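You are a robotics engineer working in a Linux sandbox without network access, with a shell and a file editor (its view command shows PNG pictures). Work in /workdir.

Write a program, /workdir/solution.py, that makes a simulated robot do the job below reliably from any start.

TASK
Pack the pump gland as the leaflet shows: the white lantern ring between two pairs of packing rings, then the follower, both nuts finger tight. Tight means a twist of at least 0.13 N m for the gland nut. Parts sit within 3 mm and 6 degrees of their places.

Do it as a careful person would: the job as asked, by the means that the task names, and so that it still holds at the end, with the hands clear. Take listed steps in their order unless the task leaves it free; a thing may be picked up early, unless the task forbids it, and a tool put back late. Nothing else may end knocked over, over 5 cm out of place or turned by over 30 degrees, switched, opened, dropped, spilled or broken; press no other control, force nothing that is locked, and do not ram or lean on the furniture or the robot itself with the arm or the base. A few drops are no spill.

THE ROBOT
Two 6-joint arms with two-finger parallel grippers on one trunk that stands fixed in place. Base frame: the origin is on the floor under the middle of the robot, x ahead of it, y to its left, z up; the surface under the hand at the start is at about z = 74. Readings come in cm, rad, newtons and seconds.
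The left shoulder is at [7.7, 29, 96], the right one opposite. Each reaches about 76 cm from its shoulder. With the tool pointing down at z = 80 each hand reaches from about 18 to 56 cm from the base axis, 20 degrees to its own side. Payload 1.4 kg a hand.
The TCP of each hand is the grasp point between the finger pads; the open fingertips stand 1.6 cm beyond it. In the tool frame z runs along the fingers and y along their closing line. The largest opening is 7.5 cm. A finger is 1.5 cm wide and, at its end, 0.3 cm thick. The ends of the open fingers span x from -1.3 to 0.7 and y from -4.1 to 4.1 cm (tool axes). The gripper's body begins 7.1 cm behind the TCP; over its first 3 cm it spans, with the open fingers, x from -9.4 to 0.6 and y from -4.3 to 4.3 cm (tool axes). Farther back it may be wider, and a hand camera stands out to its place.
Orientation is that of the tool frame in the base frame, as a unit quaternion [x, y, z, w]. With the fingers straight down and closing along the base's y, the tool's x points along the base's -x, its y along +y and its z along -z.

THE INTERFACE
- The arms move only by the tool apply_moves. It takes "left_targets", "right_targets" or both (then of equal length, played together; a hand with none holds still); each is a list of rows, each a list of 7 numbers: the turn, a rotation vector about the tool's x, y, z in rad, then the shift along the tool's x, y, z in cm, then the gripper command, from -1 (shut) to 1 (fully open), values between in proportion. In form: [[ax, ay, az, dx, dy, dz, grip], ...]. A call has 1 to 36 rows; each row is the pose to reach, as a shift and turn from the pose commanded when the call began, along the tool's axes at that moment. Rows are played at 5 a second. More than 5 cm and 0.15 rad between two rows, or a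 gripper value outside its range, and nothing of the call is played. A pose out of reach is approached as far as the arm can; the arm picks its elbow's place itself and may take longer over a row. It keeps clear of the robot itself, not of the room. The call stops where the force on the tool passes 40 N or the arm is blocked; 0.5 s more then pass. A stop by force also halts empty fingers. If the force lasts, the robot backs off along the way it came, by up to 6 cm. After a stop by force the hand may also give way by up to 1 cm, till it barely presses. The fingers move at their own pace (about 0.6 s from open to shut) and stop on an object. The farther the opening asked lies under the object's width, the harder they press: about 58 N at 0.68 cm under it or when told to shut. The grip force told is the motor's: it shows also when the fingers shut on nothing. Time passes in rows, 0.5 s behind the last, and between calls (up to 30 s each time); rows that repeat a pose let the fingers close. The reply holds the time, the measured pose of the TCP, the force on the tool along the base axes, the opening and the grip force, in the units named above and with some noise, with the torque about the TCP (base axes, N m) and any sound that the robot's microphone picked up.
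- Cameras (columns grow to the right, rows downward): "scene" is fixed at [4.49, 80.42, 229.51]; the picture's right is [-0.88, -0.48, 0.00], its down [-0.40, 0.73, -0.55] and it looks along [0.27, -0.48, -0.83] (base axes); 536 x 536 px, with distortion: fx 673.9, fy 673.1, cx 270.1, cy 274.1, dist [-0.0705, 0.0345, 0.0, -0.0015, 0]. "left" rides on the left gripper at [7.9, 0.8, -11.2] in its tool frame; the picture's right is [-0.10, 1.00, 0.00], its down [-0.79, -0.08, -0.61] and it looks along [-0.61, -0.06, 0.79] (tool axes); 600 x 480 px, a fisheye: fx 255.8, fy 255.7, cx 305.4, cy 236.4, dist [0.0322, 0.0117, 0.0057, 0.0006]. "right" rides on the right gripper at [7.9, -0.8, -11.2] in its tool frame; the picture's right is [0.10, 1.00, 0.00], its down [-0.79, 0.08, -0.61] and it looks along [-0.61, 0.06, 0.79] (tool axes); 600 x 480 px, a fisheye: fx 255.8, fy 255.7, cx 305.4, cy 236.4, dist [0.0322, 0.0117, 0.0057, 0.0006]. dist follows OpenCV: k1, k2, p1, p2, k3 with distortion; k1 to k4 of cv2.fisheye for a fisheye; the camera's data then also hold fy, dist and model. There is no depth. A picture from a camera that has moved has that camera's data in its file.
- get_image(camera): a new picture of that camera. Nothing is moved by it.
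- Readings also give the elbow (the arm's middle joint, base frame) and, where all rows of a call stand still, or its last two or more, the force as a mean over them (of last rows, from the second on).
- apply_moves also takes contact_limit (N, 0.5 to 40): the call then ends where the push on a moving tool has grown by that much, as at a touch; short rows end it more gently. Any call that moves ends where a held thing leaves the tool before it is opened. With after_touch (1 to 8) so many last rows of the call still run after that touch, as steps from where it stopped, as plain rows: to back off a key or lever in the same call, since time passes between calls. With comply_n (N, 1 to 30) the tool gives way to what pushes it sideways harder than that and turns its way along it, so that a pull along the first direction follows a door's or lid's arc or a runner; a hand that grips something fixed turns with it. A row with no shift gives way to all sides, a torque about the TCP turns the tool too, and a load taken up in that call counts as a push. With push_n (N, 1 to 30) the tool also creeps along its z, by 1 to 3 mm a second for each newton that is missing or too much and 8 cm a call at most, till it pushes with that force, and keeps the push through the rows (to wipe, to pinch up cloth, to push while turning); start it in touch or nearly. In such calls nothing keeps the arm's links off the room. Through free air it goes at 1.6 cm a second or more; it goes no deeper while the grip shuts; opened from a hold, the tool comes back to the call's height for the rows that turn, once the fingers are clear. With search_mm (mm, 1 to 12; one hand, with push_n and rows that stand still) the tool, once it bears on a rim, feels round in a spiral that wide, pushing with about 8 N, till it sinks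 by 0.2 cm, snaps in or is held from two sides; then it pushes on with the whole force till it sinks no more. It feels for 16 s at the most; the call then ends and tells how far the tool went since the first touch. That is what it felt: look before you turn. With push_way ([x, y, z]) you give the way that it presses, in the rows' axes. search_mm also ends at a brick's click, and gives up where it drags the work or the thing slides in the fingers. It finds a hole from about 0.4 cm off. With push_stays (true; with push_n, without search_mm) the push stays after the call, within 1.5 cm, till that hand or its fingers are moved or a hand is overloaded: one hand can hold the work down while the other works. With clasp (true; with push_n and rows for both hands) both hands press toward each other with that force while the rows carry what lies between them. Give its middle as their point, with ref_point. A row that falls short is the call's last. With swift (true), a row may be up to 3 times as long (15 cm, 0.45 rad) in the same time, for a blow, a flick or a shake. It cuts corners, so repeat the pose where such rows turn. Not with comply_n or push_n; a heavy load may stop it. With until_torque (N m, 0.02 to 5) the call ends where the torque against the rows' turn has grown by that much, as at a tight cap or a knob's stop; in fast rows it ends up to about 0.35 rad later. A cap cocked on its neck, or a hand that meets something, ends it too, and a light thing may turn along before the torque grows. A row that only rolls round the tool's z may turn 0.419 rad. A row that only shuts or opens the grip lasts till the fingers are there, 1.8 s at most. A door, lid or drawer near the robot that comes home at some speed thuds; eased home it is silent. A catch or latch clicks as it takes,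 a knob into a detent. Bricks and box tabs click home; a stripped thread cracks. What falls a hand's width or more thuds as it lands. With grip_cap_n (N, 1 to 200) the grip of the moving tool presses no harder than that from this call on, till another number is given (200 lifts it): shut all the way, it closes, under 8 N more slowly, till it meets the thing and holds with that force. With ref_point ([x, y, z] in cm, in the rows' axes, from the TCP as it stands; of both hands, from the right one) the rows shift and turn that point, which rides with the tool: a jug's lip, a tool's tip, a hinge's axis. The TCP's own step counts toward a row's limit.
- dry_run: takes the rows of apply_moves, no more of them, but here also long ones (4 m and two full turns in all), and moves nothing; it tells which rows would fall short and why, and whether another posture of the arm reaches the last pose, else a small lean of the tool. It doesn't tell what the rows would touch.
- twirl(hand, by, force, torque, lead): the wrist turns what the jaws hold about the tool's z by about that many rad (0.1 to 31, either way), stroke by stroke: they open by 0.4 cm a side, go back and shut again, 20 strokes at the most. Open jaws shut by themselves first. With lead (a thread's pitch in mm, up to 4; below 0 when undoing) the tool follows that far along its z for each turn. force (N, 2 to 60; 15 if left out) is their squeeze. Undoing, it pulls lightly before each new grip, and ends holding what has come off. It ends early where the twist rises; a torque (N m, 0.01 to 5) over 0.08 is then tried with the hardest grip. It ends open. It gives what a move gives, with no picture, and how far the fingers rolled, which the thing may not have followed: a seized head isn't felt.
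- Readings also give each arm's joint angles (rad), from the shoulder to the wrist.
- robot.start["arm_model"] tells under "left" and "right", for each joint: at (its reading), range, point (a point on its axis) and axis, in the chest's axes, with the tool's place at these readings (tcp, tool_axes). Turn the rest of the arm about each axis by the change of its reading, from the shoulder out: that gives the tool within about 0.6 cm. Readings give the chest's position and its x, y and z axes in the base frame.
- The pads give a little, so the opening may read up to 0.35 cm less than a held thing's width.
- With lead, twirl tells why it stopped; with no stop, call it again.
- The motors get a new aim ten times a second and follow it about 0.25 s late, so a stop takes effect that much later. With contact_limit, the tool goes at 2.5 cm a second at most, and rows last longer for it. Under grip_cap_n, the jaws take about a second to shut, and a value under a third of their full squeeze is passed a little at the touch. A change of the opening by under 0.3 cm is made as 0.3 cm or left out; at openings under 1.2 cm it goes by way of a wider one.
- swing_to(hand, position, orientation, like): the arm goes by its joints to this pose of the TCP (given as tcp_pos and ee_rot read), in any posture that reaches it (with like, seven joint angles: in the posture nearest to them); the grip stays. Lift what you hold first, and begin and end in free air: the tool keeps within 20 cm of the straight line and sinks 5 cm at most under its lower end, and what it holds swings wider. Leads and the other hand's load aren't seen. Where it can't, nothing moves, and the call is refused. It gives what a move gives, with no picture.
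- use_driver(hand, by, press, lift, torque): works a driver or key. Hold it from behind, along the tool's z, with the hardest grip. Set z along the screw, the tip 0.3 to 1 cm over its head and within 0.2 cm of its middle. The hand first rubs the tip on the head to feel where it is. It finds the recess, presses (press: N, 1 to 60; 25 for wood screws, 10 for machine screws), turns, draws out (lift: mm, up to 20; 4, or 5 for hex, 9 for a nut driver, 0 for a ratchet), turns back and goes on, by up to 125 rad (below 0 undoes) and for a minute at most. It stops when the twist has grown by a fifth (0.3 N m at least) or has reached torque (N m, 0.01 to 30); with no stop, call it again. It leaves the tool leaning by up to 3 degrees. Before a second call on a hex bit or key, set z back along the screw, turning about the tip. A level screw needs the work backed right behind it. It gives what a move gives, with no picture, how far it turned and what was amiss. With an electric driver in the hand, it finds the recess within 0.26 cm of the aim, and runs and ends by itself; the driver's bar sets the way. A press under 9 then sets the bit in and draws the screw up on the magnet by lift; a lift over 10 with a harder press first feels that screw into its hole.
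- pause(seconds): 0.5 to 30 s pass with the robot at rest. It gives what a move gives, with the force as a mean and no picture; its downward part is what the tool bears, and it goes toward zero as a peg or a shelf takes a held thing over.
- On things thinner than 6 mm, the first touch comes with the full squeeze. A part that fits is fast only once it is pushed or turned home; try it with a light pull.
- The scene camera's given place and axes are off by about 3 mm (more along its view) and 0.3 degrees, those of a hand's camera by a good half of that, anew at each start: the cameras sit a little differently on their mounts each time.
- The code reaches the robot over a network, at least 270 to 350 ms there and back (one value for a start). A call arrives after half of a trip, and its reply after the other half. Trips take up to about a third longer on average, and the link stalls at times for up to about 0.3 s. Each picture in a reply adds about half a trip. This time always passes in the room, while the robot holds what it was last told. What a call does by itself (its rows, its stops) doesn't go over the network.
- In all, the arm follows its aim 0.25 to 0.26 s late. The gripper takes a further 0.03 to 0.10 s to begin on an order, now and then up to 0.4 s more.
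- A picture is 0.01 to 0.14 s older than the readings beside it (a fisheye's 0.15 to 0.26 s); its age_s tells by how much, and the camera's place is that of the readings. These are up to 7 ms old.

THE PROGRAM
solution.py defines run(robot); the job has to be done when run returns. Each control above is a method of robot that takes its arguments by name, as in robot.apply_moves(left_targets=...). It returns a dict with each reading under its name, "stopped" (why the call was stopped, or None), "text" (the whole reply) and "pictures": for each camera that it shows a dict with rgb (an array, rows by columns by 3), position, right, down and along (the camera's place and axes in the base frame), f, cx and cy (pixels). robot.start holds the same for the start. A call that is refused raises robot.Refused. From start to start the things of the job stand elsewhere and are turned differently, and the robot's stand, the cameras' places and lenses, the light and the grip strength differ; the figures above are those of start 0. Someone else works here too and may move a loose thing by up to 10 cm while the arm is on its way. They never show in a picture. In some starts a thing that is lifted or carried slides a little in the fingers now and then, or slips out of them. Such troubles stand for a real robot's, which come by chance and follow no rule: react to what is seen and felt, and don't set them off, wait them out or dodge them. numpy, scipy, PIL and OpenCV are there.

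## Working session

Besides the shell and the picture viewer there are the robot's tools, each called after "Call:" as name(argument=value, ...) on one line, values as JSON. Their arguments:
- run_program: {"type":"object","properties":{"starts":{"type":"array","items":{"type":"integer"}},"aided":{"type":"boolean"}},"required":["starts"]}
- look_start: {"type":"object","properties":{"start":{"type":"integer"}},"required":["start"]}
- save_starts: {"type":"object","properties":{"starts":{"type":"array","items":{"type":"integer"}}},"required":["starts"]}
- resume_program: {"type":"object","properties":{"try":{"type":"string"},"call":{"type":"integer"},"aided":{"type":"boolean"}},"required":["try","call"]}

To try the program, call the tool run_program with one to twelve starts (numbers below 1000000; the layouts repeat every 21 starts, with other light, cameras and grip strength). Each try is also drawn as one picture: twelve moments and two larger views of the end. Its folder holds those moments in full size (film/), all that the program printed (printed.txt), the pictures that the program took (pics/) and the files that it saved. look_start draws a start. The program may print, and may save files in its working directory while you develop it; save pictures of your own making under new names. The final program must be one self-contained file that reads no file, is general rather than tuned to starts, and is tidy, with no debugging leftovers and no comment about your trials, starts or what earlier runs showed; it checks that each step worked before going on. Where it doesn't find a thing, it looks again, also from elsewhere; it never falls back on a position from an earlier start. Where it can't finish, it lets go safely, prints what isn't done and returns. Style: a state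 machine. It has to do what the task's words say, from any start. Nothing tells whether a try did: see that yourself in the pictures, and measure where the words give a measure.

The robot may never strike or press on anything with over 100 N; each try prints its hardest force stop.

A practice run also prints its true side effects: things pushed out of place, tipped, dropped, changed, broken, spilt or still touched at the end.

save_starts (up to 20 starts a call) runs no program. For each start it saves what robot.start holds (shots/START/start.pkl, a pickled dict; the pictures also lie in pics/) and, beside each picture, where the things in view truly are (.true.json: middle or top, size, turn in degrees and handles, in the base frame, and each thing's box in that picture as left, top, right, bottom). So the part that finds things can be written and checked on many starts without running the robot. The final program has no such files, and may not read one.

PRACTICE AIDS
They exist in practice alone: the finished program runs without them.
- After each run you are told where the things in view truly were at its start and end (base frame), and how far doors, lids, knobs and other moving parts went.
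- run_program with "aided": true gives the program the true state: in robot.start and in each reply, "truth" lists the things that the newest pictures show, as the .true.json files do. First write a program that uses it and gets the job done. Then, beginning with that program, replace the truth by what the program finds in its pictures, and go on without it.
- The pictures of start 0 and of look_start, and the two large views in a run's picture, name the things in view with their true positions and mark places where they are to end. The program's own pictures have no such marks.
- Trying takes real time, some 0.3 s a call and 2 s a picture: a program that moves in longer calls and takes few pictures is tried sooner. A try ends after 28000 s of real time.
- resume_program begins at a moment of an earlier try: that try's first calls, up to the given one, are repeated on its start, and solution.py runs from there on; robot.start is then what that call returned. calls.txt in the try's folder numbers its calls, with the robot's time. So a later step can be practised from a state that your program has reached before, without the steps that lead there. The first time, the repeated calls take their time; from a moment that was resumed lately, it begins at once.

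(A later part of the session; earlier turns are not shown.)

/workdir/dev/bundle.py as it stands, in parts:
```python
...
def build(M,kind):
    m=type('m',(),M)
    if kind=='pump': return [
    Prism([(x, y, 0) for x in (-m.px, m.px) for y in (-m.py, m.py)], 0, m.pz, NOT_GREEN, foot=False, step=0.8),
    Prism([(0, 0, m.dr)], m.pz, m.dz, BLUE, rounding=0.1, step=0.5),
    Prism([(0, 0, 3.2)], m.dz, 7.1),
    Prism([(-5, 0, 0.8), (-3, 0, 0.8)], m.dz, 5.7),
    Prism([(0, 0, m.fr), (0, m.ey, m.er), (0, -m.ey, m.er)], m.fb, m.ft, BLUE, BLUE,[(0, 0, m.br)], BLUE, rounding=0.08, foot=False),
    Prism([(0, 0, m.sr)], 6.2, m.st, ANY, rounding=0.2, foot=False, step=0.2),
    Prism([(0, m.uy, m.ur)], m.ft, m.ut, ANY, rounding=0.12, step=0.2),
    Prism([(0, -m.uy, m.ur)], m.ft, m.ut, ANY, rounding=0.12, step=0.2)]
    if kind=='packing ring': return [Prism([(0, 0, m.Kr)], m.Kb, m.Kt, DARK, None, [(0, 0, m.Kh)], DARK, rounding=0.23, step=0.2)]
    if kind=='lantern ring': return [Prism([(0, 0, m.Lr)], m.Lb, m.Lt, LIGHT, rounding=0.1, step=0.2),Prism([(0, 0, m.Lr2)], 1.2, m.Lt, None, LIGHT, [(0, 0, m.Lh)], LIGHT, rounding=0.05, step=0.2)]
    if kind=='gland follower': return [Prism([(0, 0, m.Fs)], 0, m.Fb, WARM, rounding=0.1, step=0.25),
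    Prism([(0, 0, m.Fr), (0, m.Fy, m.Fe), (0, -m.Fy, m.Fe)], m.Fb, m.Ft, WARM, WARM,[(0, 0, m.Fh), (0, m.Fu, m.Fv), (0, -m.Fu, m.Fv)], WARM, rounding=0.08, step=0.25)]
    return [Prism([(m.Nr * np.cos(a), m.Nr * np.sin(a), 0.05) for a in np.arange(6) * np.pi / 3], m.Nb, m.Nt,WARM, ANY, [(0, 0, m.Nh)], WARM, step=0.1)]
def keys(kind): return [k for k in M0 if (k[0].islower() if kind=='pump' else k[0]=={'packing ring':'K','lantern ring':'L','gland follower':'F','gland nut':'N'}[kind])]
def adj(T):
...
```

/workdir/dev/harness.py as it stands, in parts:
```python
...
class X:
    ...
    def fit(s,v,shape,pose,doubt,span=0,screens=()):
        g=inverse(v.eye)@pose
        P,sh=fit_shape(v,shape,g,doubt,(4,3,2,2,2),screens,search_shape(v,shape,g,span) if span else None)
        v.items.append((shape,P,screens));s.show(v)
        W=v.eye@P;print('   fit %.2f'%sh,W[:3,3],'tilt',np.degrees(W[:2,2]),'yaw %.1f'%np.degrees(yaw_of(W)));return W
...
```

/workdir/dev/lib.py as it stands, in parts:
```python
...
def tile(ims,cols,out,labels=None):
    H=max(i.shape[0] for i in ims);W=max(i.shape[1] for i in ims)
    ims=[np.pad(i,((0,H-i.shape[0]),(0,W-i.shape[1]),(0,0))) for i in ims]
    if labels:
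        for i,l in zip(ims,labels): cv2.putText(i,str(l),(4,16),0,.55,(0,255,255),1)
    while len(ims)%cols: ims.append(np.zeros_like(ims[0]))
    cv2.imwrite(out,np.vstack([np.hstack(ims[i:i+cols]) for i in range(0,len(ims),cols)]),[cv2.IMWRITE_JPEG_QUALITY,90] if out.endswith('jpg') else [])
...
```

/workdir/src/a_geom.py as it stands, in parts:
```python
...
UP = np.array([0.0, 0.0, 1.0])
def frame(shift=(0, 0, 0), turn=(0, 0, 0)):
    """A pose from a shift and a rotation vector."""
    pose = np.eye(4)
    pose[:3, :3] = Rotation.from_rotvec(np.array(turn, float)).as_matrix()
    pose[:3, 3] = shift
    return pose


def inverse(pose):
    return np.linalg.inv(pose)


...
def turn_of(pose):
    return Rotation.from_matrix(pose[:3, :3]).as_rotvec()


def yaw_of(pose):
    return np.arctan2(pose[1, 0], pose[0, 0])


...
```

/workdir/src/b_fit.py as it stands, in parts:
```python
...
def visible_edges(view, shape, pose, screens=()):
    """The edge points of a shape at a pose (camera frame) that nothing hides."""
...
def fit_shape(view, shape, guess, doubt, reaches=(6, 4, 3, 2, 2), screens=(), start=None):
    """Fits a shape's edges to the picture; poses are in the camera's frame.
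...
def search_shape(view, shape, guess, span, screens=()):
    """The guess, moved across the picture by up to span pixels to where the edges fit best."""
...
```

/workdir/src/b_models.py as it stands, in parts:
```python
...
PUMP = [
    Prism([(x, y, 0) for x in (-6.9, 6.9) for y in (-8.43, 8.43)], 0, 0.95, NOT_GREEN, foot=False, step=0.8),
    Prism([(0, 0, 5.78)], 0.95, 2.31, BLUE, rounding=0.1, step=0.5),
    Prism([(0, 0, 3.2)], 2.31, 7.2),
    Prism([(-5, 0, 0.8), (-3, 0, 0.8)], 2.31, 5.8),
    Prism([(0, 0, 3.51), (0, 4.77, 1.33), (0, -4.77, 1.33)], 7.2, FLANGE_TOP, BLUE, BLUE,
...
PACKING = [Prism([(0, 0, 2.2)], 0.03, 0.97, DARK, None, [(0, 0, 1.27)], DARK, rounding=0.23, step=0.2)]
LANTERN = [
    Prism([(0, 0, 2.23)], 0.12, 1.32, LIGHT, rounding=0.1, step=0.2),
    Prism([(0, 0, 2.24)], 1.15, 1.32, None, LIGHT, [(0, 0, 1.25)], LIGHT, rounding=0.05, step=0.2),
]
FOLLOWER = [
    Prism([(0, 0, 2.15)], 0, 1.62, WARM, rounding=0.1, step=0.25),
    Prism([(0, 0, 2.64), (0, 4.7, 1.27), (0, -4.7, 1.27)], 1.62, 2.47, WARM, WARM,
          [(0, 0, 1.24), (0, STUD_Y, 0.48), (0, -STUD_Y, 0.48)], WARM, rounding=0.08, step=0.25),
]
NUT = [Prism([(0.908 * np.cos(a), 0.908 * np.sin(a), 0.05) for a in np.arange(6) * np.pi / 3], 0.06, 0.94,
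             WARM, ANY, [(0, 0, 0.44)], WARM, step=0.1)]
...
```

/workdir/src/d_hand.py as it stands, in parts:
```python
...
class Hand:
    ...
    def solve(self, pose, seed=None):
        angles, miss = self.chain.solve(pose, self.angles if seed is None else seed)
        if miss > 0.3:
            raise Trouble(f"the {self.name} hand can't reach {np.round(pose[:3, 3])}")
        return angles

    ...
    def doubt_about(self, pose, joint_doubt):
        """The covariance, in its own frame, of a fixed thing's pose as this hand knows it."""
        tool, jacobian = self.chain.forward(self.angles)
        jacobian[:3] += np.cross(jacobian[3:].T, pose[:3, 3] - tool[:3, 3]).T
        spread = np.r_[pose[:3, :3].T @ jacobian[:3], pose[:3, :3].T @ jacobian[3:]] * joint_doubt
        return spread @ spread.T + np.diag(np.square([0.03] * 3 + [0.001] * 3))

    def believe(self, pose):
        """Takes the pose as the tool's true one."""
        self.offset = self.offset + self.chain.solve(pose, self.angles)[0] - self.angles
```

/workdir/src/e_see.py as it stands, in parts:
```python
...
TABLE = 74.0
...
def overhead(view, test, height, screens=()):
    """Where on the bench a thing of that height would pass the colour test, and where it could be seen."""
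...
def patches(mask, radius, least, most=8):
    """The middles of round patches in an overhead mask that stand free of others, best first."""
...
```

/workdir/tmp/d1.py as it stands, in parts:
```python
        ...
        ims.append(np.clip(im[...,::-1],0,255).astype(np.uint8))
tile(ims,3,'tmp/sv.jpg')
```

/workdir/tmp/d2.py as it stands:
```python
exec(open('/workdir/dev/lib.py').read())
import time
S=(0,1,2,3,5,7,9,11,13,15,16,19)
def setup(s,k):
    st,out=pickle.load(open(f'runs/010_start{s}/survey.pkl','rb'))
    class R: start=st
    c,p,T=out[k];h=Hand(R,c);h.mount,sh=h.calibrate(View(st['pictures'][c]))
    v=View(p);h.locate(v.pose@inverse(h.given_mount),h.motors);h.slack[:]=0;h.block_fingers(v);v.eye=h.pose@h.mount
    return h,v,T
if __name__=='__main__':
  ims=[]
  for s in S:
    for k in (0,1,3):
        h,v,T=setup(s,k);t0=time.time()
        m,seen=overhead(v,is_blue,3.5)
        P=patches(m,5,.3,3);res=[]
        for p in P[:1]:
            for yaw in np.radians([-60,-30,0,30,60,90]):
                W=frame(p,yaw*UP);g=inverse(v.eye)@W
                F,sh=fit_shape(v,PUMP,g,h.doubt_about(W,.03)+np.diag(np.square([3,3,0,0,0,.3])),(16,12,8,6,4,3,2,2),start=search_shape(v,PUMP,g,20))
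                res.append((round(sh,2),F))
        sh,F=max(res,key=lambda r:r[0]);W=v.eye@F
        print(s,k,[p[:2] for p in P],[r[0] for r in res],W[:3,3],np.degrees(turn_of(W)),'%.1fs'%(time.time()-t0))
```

```bash
cd /workdir; cat >> src/e_see.py <<'E'


def fit_thing(view, shape, guess, doubt, span=0, screens=()):
    """fit_shape in the base frame, after a search of so many pixels; also counts the edge points."""
    to_camera = inverse(view.eye)
    guess, screens = to_camera @ guess, [(other, to_camera @ pose) for other, pose in screens]
    start = search_shape(view, shape, guess, span, screens) if span else None
    reaches = [reach for reach in (16, 12, 8, 6) if reach < span] + [4, 3, 2, 2]
    pose, share = fit_shape(view, shape, guess, doubt, reaches, screens, start)
    return view.eye @ pose, share, len(visible_edges(view, shape, pose, screens)[0])


def find_pump(view, hand):
    """The pump's likeliest pose on the bench and its pose as seen, or None."""
    free = np.diag(np.square([5, 5, 0, 0, 0, 0.5]))
    fits = []
    for middle in patches(overhead(view, is_blue, 3.5)[0], 5, 0.3, 2):
        for yaw in np.radians([-60, -30, 0, 30, 60, 90]):
            guess = frame(middle, yaw * UP)
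            fits.append(fit_thing(view, PUMP, guess, hand.doubt_about(guess, 0.03) + free, 20))
    seen, share, _ = max(fits, key=lambda fit: fit[1] * (fit[2] > 150), default=(None, 0, 0))
    if share < 0.7:
        return None
    level = frame((*seen[:2, 3], TABLE), yaw_of(seen) * UP)
    drift = inverse(level) @ seen
    step = free @ np.linalg.solve(hand.doubt_about(level, 0.03) + free, np.r_[drift[:3, 3], turn_of(drift)])
    return level @ frame(step[:3], step[3:]), seen
E
cat > tmp/d3.py <<'E'
exec(open('/workdir/tmp/d2.py').read().split("if __name__")[0])
K={'packing ring':(PACKING,is_black,.6,2.2,1),'lantern ring':(LANTERN,is_white,1.2,2.2,1),'gland follower':(FOLLOWER,is_warm,2.3,2.8,6),'gland nut':(NUT,is_warm,.6,.9,2)}
ims=[]
for s in S:
    for k in (0,3):
        h,v,T=setup(s,k)
        pump,seen=find_pump(v,h);h.believe(pump@inverse(seen)@h.pose);v.eye=h.pose@h.mount
        true=frame((54,-20.5 if s==19 else -10,74));C=true@inverse(pump)
        print(s,k,'pump',pump[:2,3],np.degrees(yaw_of(pump)).round(1),(h.offset*1000).round())
        M=[]
        for name,(shape,test,z,r,ny) in K.items():
            m,sn=overhead(v,test,z,[(PUMP,pump)]);M.append(m)
            tr=[t for t in T if t['name']==name];out=[]
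            for p in patches(m,r,.25):
                F,sh,n=max((fit_thing(v,shape,frame(p,(0,0,np.pi*(i/ny)/(3 if ny==2 else 1))),[1,1,.15,.01,.01,.3],5,[(PUMP,pump)]) for i in range(ny)),key=lambda f:f[1])
                q=(C@F)[:3,3];d=min([np.linalg.norm(q[:2]-t['centre'][:2]) for t in tr]+[99])
                out.append('%s%.2f/%d d%.1f'%('' if d<1.2 else '*(%.0f,%.0f)'%tuple(q[:2]),sh,n,d))
            print('     ',name,len(tr),out)
        im=np.dstack([M[0]*255+M[1]*255+sn*40,M[1]*255+sn*40+M[3]*160,M[1]*255+sn*40+M[3]*255]).clip(0,255).astype(np.uint8)
        ims.append(np.ascontiguousarray(im.transpose(1,0,2)[::-1,::-1]))
tile(ims,4,'tmp/sv.jpg')
E
python tmp/d3.py
```

```text
0 0 pump [ 54.05 -11.45] -6.5 [-0. -3.  8. 45. 14. -4.]
      packing ring 4 ['*(83,-21)0.24/99 d29.4', '0.88/104 d0.1', '*(75,-10)0.39/100 d15.7', '0.67/96 d0.4', '*(84,-8)0.42/98 d21.3', '*(75,-6)0.30/99 d13.1', '0.86/102 d0.2', '*(84,-3)0.34/96 d20.0']
      lantern ring 1 ['0.78/153 d0.2', '*(74,-2)0.29/153 d25.3', '*(71,-18)0.24/152 d35.2', '*(86,6)0.16/153 d33.6', '*(74,-2)0.30/153 d25.4', '*(85,-16)0.20/153 d43.3', '*(74,-18)0.26/152 d36.6', '*(86,-12)0.20/153 d41.0']
      gland follower 1 ['0.78/241 d0.2', '*(75,-8)0.20/243 d23.5']
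      gland nut 2 ['*(81,-5)0.48/128 d38.6', '*(78,-9)0.40/128 d34.2', '0.66/120 d0.3', '0.63/129 d0.2', '*(61,-28)0.46/128 d7.9', '*(58,-21)0.27/128 d13.4', '*(61,-27)0.30/129 d9.4', '*(57,-23)0.25/128 d11.8']
0 3 pump [ 52.1  -11.18] -1.6 [ -4.  -4.  11.  37. -41.  13.]
      packing ring 4 ['*(75,-9)0.42/98 d15.3', '*(83,48)0.54/95 d42.5', '0.85/110 d0.1', '0.94/103 d0.0', '1.00/106 d0.1', '*(85,-13)0.43/95 d25.2', '*(86,8)0.45/97 d21.5', '0.98/108 d0.2']
      lantern ring 1 ['*(76,13)0.41/133 d22.5', '0.89/151 d0.1', '*(89,-18)0.50/105 d46.9', '*(85,14)0.35/94 d31.9', '*(75,5)0.30/153 d22.8', '*(84,58)0.47/153 d55.3', '*(84,51)0.48/153 d49.5', '*(74,-4)0.30/153 d26.3']
      gland follower 1 ['*(88,9)0.28/236 d44.1', '0.81/148 d0.3', '*(85,44)0.27/244 d72.5', '*(75,-12)0.42/101 d20.8', '*(57,-24)0.19/181 d1.3']
      gland nut 2 ['*(78,-12)0.49/129 d32.1', '0.53/129 d0.9', '*(60,-31)0.33/129 d5.5', '*(58,-23)0.38/75 d11.4', '0.62/129 d0.6', '*(57,-25)0.47/129 d9.6', '*(84,44)0.39/128 d82.9', '*(87,8)0.53/129 d52.5']
1 0 pump [54.16 -9.45] 2.2 [ -0.  -9.  -6. -21.  -7.   2.]
      packing ring 4 ['*(83,57)0.63/78 d48.1', '0.97/104 d0.1', '0.79/98 d0.1', '0.94/104 d0.2', '0.73/98 d0.1', '*(76,-30)0.36/55 d43.5', '*(72,-12)0.33/101 d25.5', '*(81,-29)0.31/65 d44.7']
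      lantern ring 1 ['*(76,-38)0.29/144 d56.1', '0.82/153 d0.2', '*(78,-41)0.22/153 d59.2', '*(67,-9)0.21/102 d25.3', '*(77,-4)0.37/103 d26.7', '*(87,-0)0.35/132 d33.1', '*(84,-8)0.40/153 d34.9', '*(71,-16)0.27/153 d34.0']
      gland follower 1 ['0.83/242 d0.0', '*(86,45)0.28/236 d81.9', '*(61,-30)0.20/237 d3.9', '*(80,-8)0.26/235 d32.7', '*(85,41)0.29/256 d78.1']
      gland nut 2 ['*(81,-8)0.52/128 d38.1', '*(82,-5)0.52/128 d40.5', '0.87/129 d0.1', '0.82/128 d0.1', '*(83,44)0.40/129 d77.4', '*(62,-28)0.49/128 d16.7', '*(84,45)0.32/128 d78.9', '*(57,-38)0.47/128 d17.5']
1 3 pump [53.15 -9.86] -1.0 [  2.  -3.   7.  22.  34. -14.]
      packing ring 4 ['*(83,48)0.53/95 d40.5', '0.99/104 d0.1', '1.00/108 d0.1', '*(83,56)0.69/94 d46.8', '0.99/109 d0.1', '0.93/108 d0.1', '*(77,-36)0.77/31 d49.0']
      lantern ring 1 ['*(76,-40)0.25/139 d58.1', '0.86/152 d0.1', '*(68,-3)0.32/153 d20.4', '*(81,0)0.36/153 d27.4', '*(84,-14)0.29/153 d39.3', '*(77,-42)0.34/131 d59.6', '*(69,-5)0.27/153 d23.0', '*(74,-9)0.16/153 d28.9']
      gland follower 1 ['0.73/251 d0.1', '0.71/251 d0.4', '*(84,42)0.27/243 d78.4']
      gland nut 2 ['0.70/128 d0.5', '0.73/128 d0.2', '*(57,-41)0.36/129 d17.4', '*(83,44)0.35/128 d77.0', '*(62,-30)0.66/129 d17.3', '*(58,-33)0.35/129 d15.5', '*(57,-40)0.33/129 d17.3', '*(62,-30)0.67/129 d17.5']
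2 0 pump [54.   -9.89] 1.6 [ 1. -4. -3. -8. 15. -6.]
      packing ring 4 ['*(83,58)0.59/77 d43.2', '0.93/106 d0.1', '0.79/100 d0.3', '0.75/96 d0.3', '*(80,-21)0.40/100 d30.8', '*(80,-16)0.39/98 d27.2', '*(85,47)0.45/84 d36.9', '*(56,16)0.63/98 d10.1']
      lantern ring 1 ['0.82/153 d0.2', '*(77,11)0.57/83 d22.1', '*(78,-27)0.29/153 d48.6', '*(77,-12)0.34/153 d36.2', '*(77,-7)0.24/153 d31.8', '*(84,-4)0.12/153 d35.2', '*(76,-20)0.22/153 d41.4', '*(83,-28)0.18/153 d52.4']
      gland follower 1 ['*(86,45)0.34/252 d82.7', '0.84/235 d0.1', '*(81,-18)0.23/247 d26.0', '*(63,-35)0.24/225 d3.5']
      gland nut 2 ['*(85,45)0.41/128 d78.9', '0.84/129 d0.2', '*(66,-38)0.48/129 d20.6', '*(58,-31)0.53/129 d14.0', '*(84,-20)0.43/128 d42.0', '*(86,-16)0.55/128 d45.2', '*(66,-38)0.46/129 d20.5', '*(58,-32)0.36/128 d13.6']
2 3 pump [53.1  -9.95] -0.5 [ -0.  -4.  18.  44.  21. -10.]
      packing ring 4 ['*(83,49)0.56/94 d36.9', '0.97/108 d0.2', '0.98/108 d0.4', '1.00/104 d0.2', '1.00/109 d0.3', '*(83,56)0.69/94 d41.1', '*(81,1)0.27/99 d19.1']
      lantern ring 1 ['*(87,54)0.42/153 d48.7', '0.89/152 d0.3', '*(77,3)0.37/153 d25.3', '*(77,10)0.35/153 d22.3', '*(78,-5)0.35/153 d30.6', '*(84,59)0.49/153 d51.2', '*(86,5)0.12/153 d32.4', '*(78,-9)0.20/153 d34.0']
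      gland follower 1 ['0.79/225 d0.4', '0.78/225 d0.8', '*(85,45)0.30/244 d82.6']
      gland nut 2 ['0.86/128 d0.2', '0.73/129 d0.5', '*(83,44)0.45/128 d77.3', '*(67,-41)0.43/129 d22.4', '*(58,-34)0.58/129 d13.2', '*(58,-34)0.57/129 d13.2', '*(66,-40)0.47/129 d21.7', '*(62,-40)0.34/129 d17.3']
3 0 pump [ 53.3  -11.18] -2.8 [  0.  -1.  16.  49.  37. -12.]
      packing ring 4 ['*(83,-27)0.36/95 d34.6', '*(74,-27)0.49/102 d30.5', '0.86/100 d0.1', '0.97/104 d0.1', '0.89/98 d0.1', '*(78,-27)0.30/97 d32.1', '*(87,-27)0.42/88 d36.8', '*(56,10)0.72/100 d9.6']
      lantern ring 1 ['*(72,-38)0.36/137 d51.4', '*(72,-6)0.38/142 d22.8', '*(81,-1)0.36/118 d26.7', '*(83,1)0.24/121 d28.6', '0.82/153 d0.2', '*(74,-39)0.30/124 d52.3', '*(72,-23)0.33/153 d36.8', '*(72,-13)0.28/153 d28.8']
      gland follower 1 ['0.86/207 d0.1', '*(48,60)0.39/234 d96.4', '*(83,-5)0.33/234 d34.8', '*(52,61)0.35/257 d95.9', '*(84,41)0.54/163 d78.4', '*(58,61)0.36/258 d95.3', '*(72,61)0.38/260 d95.8', '*(63,61)0.35/262 d95.3']
      gland nut 2 ['*(78,-28)0.51/128 d30.7', '0.87/129 d0.1', '0.90/128 d0.0', '*(84,-6)0.53/128 d38.4', '*(67,-40)0.58/129 d25.9', '*(64,-34)0.31/129 d20.5', '*(66,-30)0.84/81 d19.4', '*(68,-35)0.39/129 d24.2']
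3 3 pump [ 54.39 -10.44] -1.0 [  2.   1.  -3. -30.  11.  -3.]
      packing ring 4 ['0.99/102 d0.1', '0.99/108 d0.1', '1.00/108 d0.1', '*(74,-30)0.39/71 d33.6', '1.00/110 d0.1', '*(83,55)0.70/93 d44.4', '*(74,-34)0.38/94 d37.5', '*(75,-9)0.42/99 d15.9']
      lantern ring 1 ['*(72,-38)0.25/154 d51.3', '0.96/152 d0.1', '*(72,-7)0.42/153 d24.1', '*(86,-53)0.24/133 d70.3', '*(72,-0)0.27/153 d19.3', '*(72,-39)0.27/154 d51.8', '*(81,-46)0.20/153 d61.6', '*(74,-40)0.29/153 d53.9']
      gland follower 1 ['0.83/234 d0.1', '0.84/234 d0.5', '*(81,-11)0.34/246 d28.5', '*(85,43)0.25/244 d80.8', '*(77,-33)0.45/83 d12.6']
      gland nut 2 ['*(84,-15)0.54/129 d35.6', '0.82/128 d0.3', '0.78/129 d0.1', '*(79,-38)0.61/69 d35.2', '*(67,-44)0.48/129 d27.0', '*(77,-35)0.63/90 d31.9', '*(63,-34)0.41/128 d19.8', '*(67,-44)0.50/120 d26.7']
5 0 pump [ 54.72 -10.05] -0.6 [ -1.  -9.  -6.  -6. -10.   3.]
      packing ring 4 ['0.90/101 d0.2', '0.91/102 d0.2', '0.76/98 d0.3', '0.87/100 d0.2', '*(83,57)0.56/77 d50.1', '*(78,-8)0.51/98 d34.2', '*(78,-12)0.40/99 d37.7', '*(83,-6)0.28/97 d37.4']
      lantern ring 1 ['*(75,-4)0.36/133 d22.7', '0.82/153 d0.1', '*(72,13)0.24/153 d19.7', '*(79,25)0.13/138 d32.5', '*(77,-3)0.25/153 d24.3', '*(85,29)0.21/85 d39.2', '*(83,-1)0.14/153 d29.7', '*(77,-18)0.28/153 d32.0']
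      gland follower 1 ['0.75/238 d0.1', '*(79,-9)0.23/242 d27.8', '*(60,-28)0.20/215 d4.0', '*(84,41)0.25/255 d72.8']
      gland nut 2 ['0.89/129 d0.2', '0.82/128 d0.1', '*(62,-30)0.42/128 d16.3', '*(83,-10)0.47/128 d38.6', '*(55,-24)0.31/128 d7.7', '*(84,-7)0.48/128 d41.2', '*(60,-29)0.28/128 d14.4', '*(56,-23)0.26/128 d9.5']
5 3 pump [ 53.04 -10.46] -1.2 [ 0. -1.  9. 26. 18. -8.]
      packing ring 4 ['*(83,48)0.57/95 d44.7', '*(78,-11)0.48/84 d36.7', '*(87,-14)0.42/95 d45.8', '1.00/111 d0.0', '1.00/107 d0.1', '0.80/109 d0.1', '0.99/109 d0.1', '*(82,55)0.62/95 d48.4']
      lantern ring 1 ['*(73,12)0.25/153 d20.7', '0.91/152 d0.1', '*(86,61)0.41/154 d65.0', '*(82,13)0.20/122 d29.5', '*(74,3)0.31/153 d20.2', '*(75,-4)0.31/153 d22.8', '*(87,-9)0.24/153 d36.1', '*(86,53)0.40/153 d58.3']
      gland follower 1 ['0.73/221 d0.4', '0.74/221 d0.7', '*(84,42)0.23/240 d73.7', '*(86,9)0.25/221 d45.5', '*(79,-13)0.45/111 d25.4']
      gland nut 2 ['*(85,7)0.45/120 d49.6', '*(82,-13)0.52/129 d36.9', '0.58/128 d0.8', '0.55/128 d0.6', '*(63,-33)0.35/129 d18.6', '*(54,-25)0.52/128 d7.7', '*(63,-33)0.36/129 d18.4', '*(82,-13)0.51/129 d37.0']
7 0 pump [53.07 -9.81] 0.6 [ -2.  -3.   3.  32. -17.   6.]
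      packing ring 4 ['*(84,-8)0.33/97 d30.7', '0.92/106 d0.1', '*(83,58)0.55/78 d38.1', '0.74/100 d0.1', '*(74,-6)0.26/88 d22.0', '*(74,-10)0.42/101 d25.8', '*(84,-2)0.38/96 d27.2', '0.73/100 d0.0']
      lantern ring 1 ['0.82/152 d0.1', '*(70,16)0.25/153 d22.5', '*(71,-18)0.25/152 d27.6', '*(71,19)0.18/153 d25.4', '*(87,35)0.40/141 d48.2', '*(70,7)0.35/95 d18.8', '*(81,30)0.12/154 d40.6', '*(88,-1)0.27/153 d35.8']
      gland follower 1 ['*(86,44)0.27/251 d82.7', '0.72/239 d0.1', '*(75,-7)0.23/200 d32.2', '*(57,-30)0.15/235 d3.3']
      gland nut 2 ['0.88/129 d0.1', '*(85,45)0.30/129 d87.5', '*(80,-5)0.43/128 d46.4', '*(78,-8)0.40/128 d42.7', '*(56,-39)0.43/129 d16.3', '*(58,-28)0.52/128 d17.0', '*(57,-30)0.34/129 d15.7', '*(83,43)0.32/129 d84.6']
7 3 pump [ 54.71 -10.46] 0.3 [ -1.  -2.  -3. -18. -17.   7.]
      packing ring 4 ['0.82/109 d0.0', '1.00/106 d0.1', '*(74,-9)0.45/100 d24.6', '1.00/104 d0.1', '*(84,49)0.54/94 d31.8', '*(83,56)0.68/93 d36.7', '1.00/110 d0.0', '*(83,-12)0.31/96 d33.3']
      lantern ring 1 ['*(71,20)0.32/153 d26.3', '0.96/152 d0.1', '*(74,21)0.25/136 d28.8', '*(70,11)0.30/153 d20.4', '*(72,6)0.27/153 d20.0', '*(84,59)0.48/154 d65.4', '*(77,21)0.28/104 d31.2', '*(72,-3)0.31/153 d20.7']
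      gland follower 1 ['0.76/248 d0.0', '0.76/249 d0.3', '*(75,-11)0.28/188 d29.0', '*(82,11)0.25/187 d51.3', '*(83,41)0.24/243 d79.4']
      gland nut 2 ['0.76/129 d0.3', '0.66/129 d0.3', '*(80,-15)0.58/129 d41.5', '*(78,-11)0.50/129 d41.6', '*(56,-42)0.39/128 d18.0', '*(83,9)0.46/128 d57.5', '*(83,10)0.48/128 d58.3', '*(59,-31)0.63/128 d17.0']
9 0 pump [ 54.27 -10.64] -0.8 [  2.  -4.  -2.   7.  27. -10.]
      packing ring 4 ['*(83,57)0.56/77 d49.0', '*(79,-23)0.34/99 d35.4', '0.87/102 d0.2', '0.73/99 d0.3', '*(70,-24)0.43/102 d34.6', '0.73/99 d0.2', '0.66/98 d0.1', '*(71,-28)0.20/92 d38.4']
      lantern ring 1 ['*(70,-35)0.33/132 d44.0', '*(83,-26)0.32/153 d44.9', '0.81/152 d0.1', '*(71,-36)0.26/122 d45.1', '*(66,2)0.18/58 d17.2', '*(68,-11)0.27/140 d23.9', '*(69,-20)0.29/153 d30.5', '*(83,-2)0.24/153 d34.9']
      gland follower 1 ['0.77/239 d0.0', '*(84,42)0.26/255 d70.0', '*(72,-27)0.23/210 d16.6']
      gland nut 2 ['*(78,-2)0.58/88 d38.8', '0.84/128 d0.0', '0.72/129 d0.1', '*(75,-28)0.47/128 d20.7', '*(75,-25)0.47/128 d21.4', '*(56,-27)0.48/128 d6.1', '*(59,-21)0.20/128 d12.9', '*(55,-25)0.28/128 d7.7']
9 3 pump [ 55.41 -10.28] 0.0 [ -2.  -5.  -4. -42. -23.  11.]
      packing ring 4 ['1.00/109 d0.4', '1.00/108 d0.3', '0.99/106 d0.3', '0.99/103 d0.3', '*(71,-31)0.39/75 d41.4', '*(82,56)0.59/93 d47.7', '*(71,-6)0.31/100 d17.0', '*(83,49)0.54/94 d41.0']
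      lantern ring 1 ['*(69,-35)0.26/149 d43.3', '0.96/152 d0.2', '*(73,-38)0.15/153 d47.8', '*(75,-15)0.27/113 d31.6', '*(70,-36)0.24/153 d44.6', '*(67,3)0.28/152 d18.2', '*(80,4)0.31/153 d31.1', '*(78,-43)0.19/103 d54.7']
      gland follower 1 ['0.65/163 d0.2', '*(78,-11)0.19/235 d24.8', '*(84,45)0.23/245 d72.4', '*(55,-20)0.30/148 d1.9']
      gland nut 2 ['0.64/129 d0.2', '*(80,-10)0.57/129 d33.5', '*(78,-13)0.50/128 d30.8', '*(56,-22)0.34/129 d11.0', '0.56/129 d0.5', '*(56,-29)0.49/129 d3.8', '*(57,-22)0.48/100 d10.9', '*(59,-26)0.46/111 d8.0']
11 0 pump [ 52.45 -10.88] -1.9 [-1. -3. 25. 70. 27. -8.]
      packing ring 4 ['*(84,59)0.58/73 d58.0', '0.93/104 d0.1', '1.00/107 d0.1', '0.91/102 d0.2', '*(78,-29)0.39/62 d32.5', '*(75,-11)0.29/100 d16.7', '*(85,-28)0.28/67 d36.1', '*(76,-6)0.38/98 d14.7']
      lantern ring 1 ['*(72,-7)0.39/153 d27.4', '*(80,-2)0.23/153 d29.8', '0.80/153 d0.3', '*(86,-0)0.24/153 d33.4', '*(73,-15)0.28/153 d35.3', '*(75,-24)0.31/153 d44.1', '*(87,-9)0.25/153 d39.1', '*(81,-13)0.25/153 d37.6']
      gland follower 1 ['0.81/239 d0.1', '*(85,43)0.39/193 d74.1', '*(84,-7)0.26/234 d31.3', '*(60,-24)0.18/239 d2.9']
      gland nut 2 ['0.85/128 d0.1', '*(84,-7)0.48/128 d45.6', '*(86,-4)0.68/128 d48.6', '0.84/128 d0.1', '*(61,-21)0.47/128 d19.0', '*(59,-30)0.38/129 d15.2', '*(84,-7)0.47/128 d45.6', '*(58,-25)0.30/128 d15.1']
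11 3 pump [53.02 -9.83] -0.2 [  1.  -3.  15.  35.  33. -14.]
      packing ring 4 ['1.00/111 d0.1', '0.98/104 d0.1', '1.00/108 d0.1', '1.00/109 d0.0', '*(83,48)0.55/94 d50.3', '*(83,55)0.66/94 d54.6', '*(75,-11)0.49/58 d16.4', '*(83,48)0.46/94 d49.7']
      lantern ring 1 ['*(87,53)0.39/154 d48.3', '0.87/152 d0.1', '*(71,-2)0.31/153 d22.7', '*(72,-6)0.25/153 d26.6', '*(87,61)0.43/154 d54.6', '*(85,-12)0.30/154 d40.1', '*(78,-41)0.56/56 d60.3', '*(81,-11)0.17/154 d36.5']
      gland follower 1 ['0.73/175 d0.5', '*(84,42)0.28/243 d72.3']
      gland nut 2 ['*(85,-16)0.48/129 d43.4', '*(84,44)0.34/128 d81.8', '0.72/129 d0.5', '0.74/129 d0.4', '*(59,-25)0.46/104 d15.4', '*(59,-35)0.32/128 d15.4', '*(60,-27)0.50/89 d16.7', '*(63,-30)0.44/83 d19.9']
13 0 pump [ 55.64 -10.61] -3.1 [ -1. -14.  -8. -26. -15.   4.]
      packing ring 4 ['0.74/99 d0.3', '0.92/105 d0.3', '*(80,-17)0.43/100 d19.2', '*(79,-12)0.50/98 d16.3', '0.71/95 d0.1', '*(54,10)0.58/100 d16.7', '*(84,-11)0.29/98 d19.9', '*(84,-16)0.32/97 d22.2']
      lantern ring 1 ['0.78/152 d0.0', '*(78,-23)0.31/153 d40.0', '*(77,-9)0.31/153 d29.0', '*(77,-2)0.29/153 d25.3', '*(77,14)0.77/53 d22.3', '*(79,1)0.11/121 d26.2', '*(80,-24)0.23/153 d42.2', '*(84,-24)0.12/137 d44.9']
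      gland follower 1 ['0.85/237 d0.1', '*(81,-15)0.24/223 d30.0', '*(63,-38)0.27/225 d3.7']
      gland nut 2 ['0.81/129 d0.2', '*(85,-15)0.48/128 d37.2', '0.75/128 d0.1', '*(86,-12)0.50/128 d39.0', '*(65,-41)0.46/129 d21.0', '*(58,-33)0.54/128 d14.0', '*(64,-38)0.29/129 d19.9', '*(58,-35)0.31/129 d14.6']
13 3 pump [ 55.3  -10.65] 2.1 [ -1.   5.  -0. -32. -22.  10.]
      packing ring 4 ['*(80,-16)0.43/92 d19.0', '*(85,48)0.56/94 d35.8', '0.98/109 d0.5', '1.00/106 d0.7', '0.98/102 d0.3', '*(84,55)0.65/93 d40.4', '1.00/110 d0.6', '*(83,-18)0.33/94 d22.6']
      lantern ring 1 ['*(84,9)0.12/139 d29.5', '*(77,9)0.29/153 d22.5', '0.89/152 d0.3', '*(78,-1)0.34/153 d25.3', '*(77,5)0.41/153 d23.2', '*(85,58)0.45/153 d57.1', '*(83,-13)0.13/153 d35.9', '*(78,-9)0.33/153 d29.8']
      gland follower 1 ['0.79/240 d0.5', '0.80/241 d0.7', '*(85,-18)0.19/242 d31.2', '*(86,43)0.24/244 d83.9']
      gland nut 2 ['*(84,-19)0.46/128 d35.7', '0.77/128 d0.2', '0.74/128 d0.5', '*(65,-44)0.35/129 d22.0', '*(57,-36)0.54/128 d13.7', '*(57,-36)0.56/128 d13.8', '*(65,-44)0.35/128 d21.7', '*(85,43)0.41/128 d75.4']
15 0 pump [ 54.69 -11.24] -4.0 [ 1. -3.  1. 14. 25. -9.]
      packing ring 4 ['*(77,-25)0.47/99 d30.4', '0.96/104 d0.0', '0.94/102 d0.0', '0.86/98 d0.1', '*(86,-24)0.39/94 d33.2', '*(56,11)0.60/100 d8.2', '*(81,-25)0.34/98 d31.4', '*(78,-7)0.33/99 d14.7']
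      lantern ring 1 ['*(75,-35)0.38/124 d50.4', '*(75,-3)0.41/153 d24.4', '*(84,2)0.33/153 d29.9', '0.81/152 d0.1', '*(77,-37)0.25/136 d52.6', '*(83,-9)0.27/153 d34.4', '*(75,-21)0.34/153 d37.6', '*(75,-11)0.35/153 d29.9']
      gland follower 1 ['0.86/236 d0.0', '*(43,60)0.38/211 d85.4', '*(63,-21)0.32/245 d1.6', '*(47,60)0.37/258 d84.8', '*(52,60)0.38/258 d84.1', '*(60,61)0.37/260 d83.7', '*(79,-28)0.38/78 d16.0']
      gland nut 2 ['*(82,-26)0.53/128 d27.1', '0.95/129 d0.1', '0.84/128 d0.1', '*(64,-17)0.63/128 d17.7', '*(66,-28)0.56/111 d11.5', '*(63,-22)0.37/119 d12.6', '*(65,-27)0.38/129 d10.9', '*(64,-19)0.38/128 d15.9']
15 3 pump [ 54.79 -10.82] -0.2 [ -1.   2.  -2. -32. -16.   8.]
      packing ring 4 ['0.98/102 d0.0', '0.95/110 d0.1', '0.99/107 d0.0', '0.99/108 d0.1', '*(83,56)0.66/92 d45.7', '*(83,48)0.53/94 d40.4', '*(78,-9)0.31/97 d16.1']
      lantern ring 1 ['*(83,-16)0.23/135 d39.0', '*(75,-37)0.28/141 d52.3', '0.91/152 d0.1', '*(75,-6)0.41/153 d26.0', '*(76,-38)0.31/144 d53.1', '*(75,2)0.29/153 d21.7', '*(74,-12)0.41/94 d29.6', '*(83,-5)0.10/153 d32.0']
      gland follower 1 ['*(85,44)0.24/245 d70.3']
      gland nut 2 ['0.78/128 d0.1', '0.70/129 d0.4', '*(67,-28)0.44/123 d11.8', '*(83,44)0.35/128 d80.3', '*(67,-28)0.38/120 d11.8']
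16 0 pump [53.94 -9.63] 0.7 [-0. -5. -3.  8. -5.  2.]
      packing ring 4 ['0.78/98 d0.2', '0.96/104 d0.2', '0.90/101 d0.1', '*(86,50)0.42/80 d43.4', '0.79/98 d0.2', '*(79,-23)0.43/98 d39.4', '*(79,-18)0.51/100 d35.0', '*(84,58)0.48/76 d49.7']
      lantern ring 1 ['*(77,-28)0.41/108 d41.3', '0.84/153 d0.1', '*(84,-27)0.21/113 d45.6', '*(77,-5)0.37/153 d28.1', '*(77,-14)0.31/153 d32.4', '*(85,-2)0.24/153 d35.7', '*(77,-10)0.26/153 d29.9', '*(78,-28)0.41/108 d41.5']
      gland follower 1 ['*(86,44)0.31/253 d84.3', '0.89/236 d0.2', '*(81,-21)0.24/222 d24.5', '*(65,-39)0.25/229 d4.0', '*(49,60)0.36/227 d97.3']
      gland nut 2 ['*(84,44)0.48/129 d76.7', '0.82/128 d0.2', '0.84/129 d0.1', '*(67,-41)0.46/128 d18.8', '*(60,-34)0.47/129 d8.4', '*(84,-22)0.60/128 d29.1', '*(84,-19)0.50/128 d30.1', '*(67,-41)0.44/128 d18.7']
16 3 pump [ 53.25 -11.19] -2.9 [ -1.   2.  -1. -12. -11.   5.]
      packing ring 4 ['0.96/109 d0.1', '0.97/104 d0.0', '1.00/108 d0.1', '1.00/110 d0.0', '*(83,56)0.67/93 d46.9', '*(80,-2)0.29/98 d22.0', '*(84,46)0.51/95 d38.5']
      lantern ring 1 ['0.96/152 d0.0', '*(77,1)0.44/153 d26.8', '*(77,-6)0.35/152 d28.5', '*(76,8)0.37/153 d26.8', '*(85,2)0.12/153 d35.0', '*(77,-9)0.29/153 d29.8', '*(87,-15)0.06/153 d41.2', '*(85,-9)0.27/153 d37.1']
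      gland follower 1 ['0.78/224 d0.2', '0.79/224 d0.6', '*(80,63)0.31/252 d99.0']
      gland nut 2 ['0.90/119 d0.0', '0.71/129 d0.4', '*(68,-44)0.48/129 d21.8', '*(59,-37)0.64/129 d10.6', '*(60,-37)0.61/129 d10.7', '*(68,-44)0.46/120 d21.4', '*(64,-43)0.43/128 d18.4', '*(61,-39)0.38/128 d13.8']
19 0 pump [ 53.88 -19.  ] 3.2 [ -3.  -6.  -3.   4. -32.  12.]
      packing ring 4 ['*(83,46)0.63/83 d49.3', '0.93/103 d0.4', '1.00/106 d0.4', '0.97/104 d0.4', '*(83,40)0.57/86 d43.5', '*(76,-26)0.47/100 d30.4', '0.80/101 d0.5', '*(83,56)0.63/76 d58.4']
      lantern ring 1 ['0.81/152 d0.4', '*(72,-13)0.29/153 d27.3', '*(71,1)0.57/70 d27.0', '*(73,-22)0.30/153 d31.3', '*(73,-37)0.59/82 d40.8', '*(87,-8)0.17/153 d41.2', '*(71,-9)0.32/146 d25.1', '*(82,-9)0.24/153 d36.5']
      gland follower 1 ['0.83/241 d0.5', '*(89,34)0.31/253 d80.8', '*(77,-29)0.28/182 d22.1', '*(59,-44)0.23/243 d2.2', '*(85,33)0.30/247 d78.5', '*(80,-4)0.31/168 d42.9', '*(50,50)0.31/253 d91.6']
      gland nut 2 ['0.81/129 d0.5', '*(84,-4)0.60/128 d38.2', '0.73/128 d0.5', '*(84,55)0.52/129 d90.3', '*(51,55)0.55/129 d85.7', '*(46,55)0.64/129 d86.1', '*(55,55)0.57/129 d85.5', '*(63,55)0.62/129 d85.9']
19 3 pump [ 53.45 -20.64] -2.0 [  1.   0.  -3. -18.   4.  -1.]
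      packing ring 4 ['*(83,45)0.65/96 d48.0', '0.98/104 d0.4', '1.00/109 d0.4', '0.98/106 d0.4', '1.00/109 d0.4', '*(76,-33)0.60/46 d36.8', '*(83,38)0.54/96 d41.8', '*(74,-8)0.41/99 d14.9']
      lantern ring 1 ['*(75,-38)0.29/153 d42.0', '*(83,-15)0.46/153 d38.6', '0.99/152 d0.4', '*(75,-38)0.29/153 d42.7', '*(70,-7)0.27/153 d24.7', '*(71,1)0.36/153 d26.9', '*(79,-42)0.18/108 d48.4', '*(71,-4)0.31/153 d26.1']
      gland follower 1 ['0.77/202 d0.7', '*(59,53)0.24/211 d94.4', '*(82,-13)0.21/243 d36.4', '*(68,54)0.22/253 d95.5', '*(63,53)0.21/250 d94.8', '*(81,53)0.28/250 d97.3', '*(73,53)0.22/250 d95.7', '0.78/202 d0.3']
      gland nut 2 ['0.74/129 d0.9', '*(60,-39)0.62/58 d9.3', '*(61,-51)0.49/129 d21.5', '*(57,54)0.22/129 d84.2', '*(60,57)0.34/128 d87.9', '*(83,-13)0.50/129 d32.3', '*(84,-15)0.59/128 d31.8', '*(61,-51)0.46/120 d21.2']
```

View /workdir/tmp/sv.jpg

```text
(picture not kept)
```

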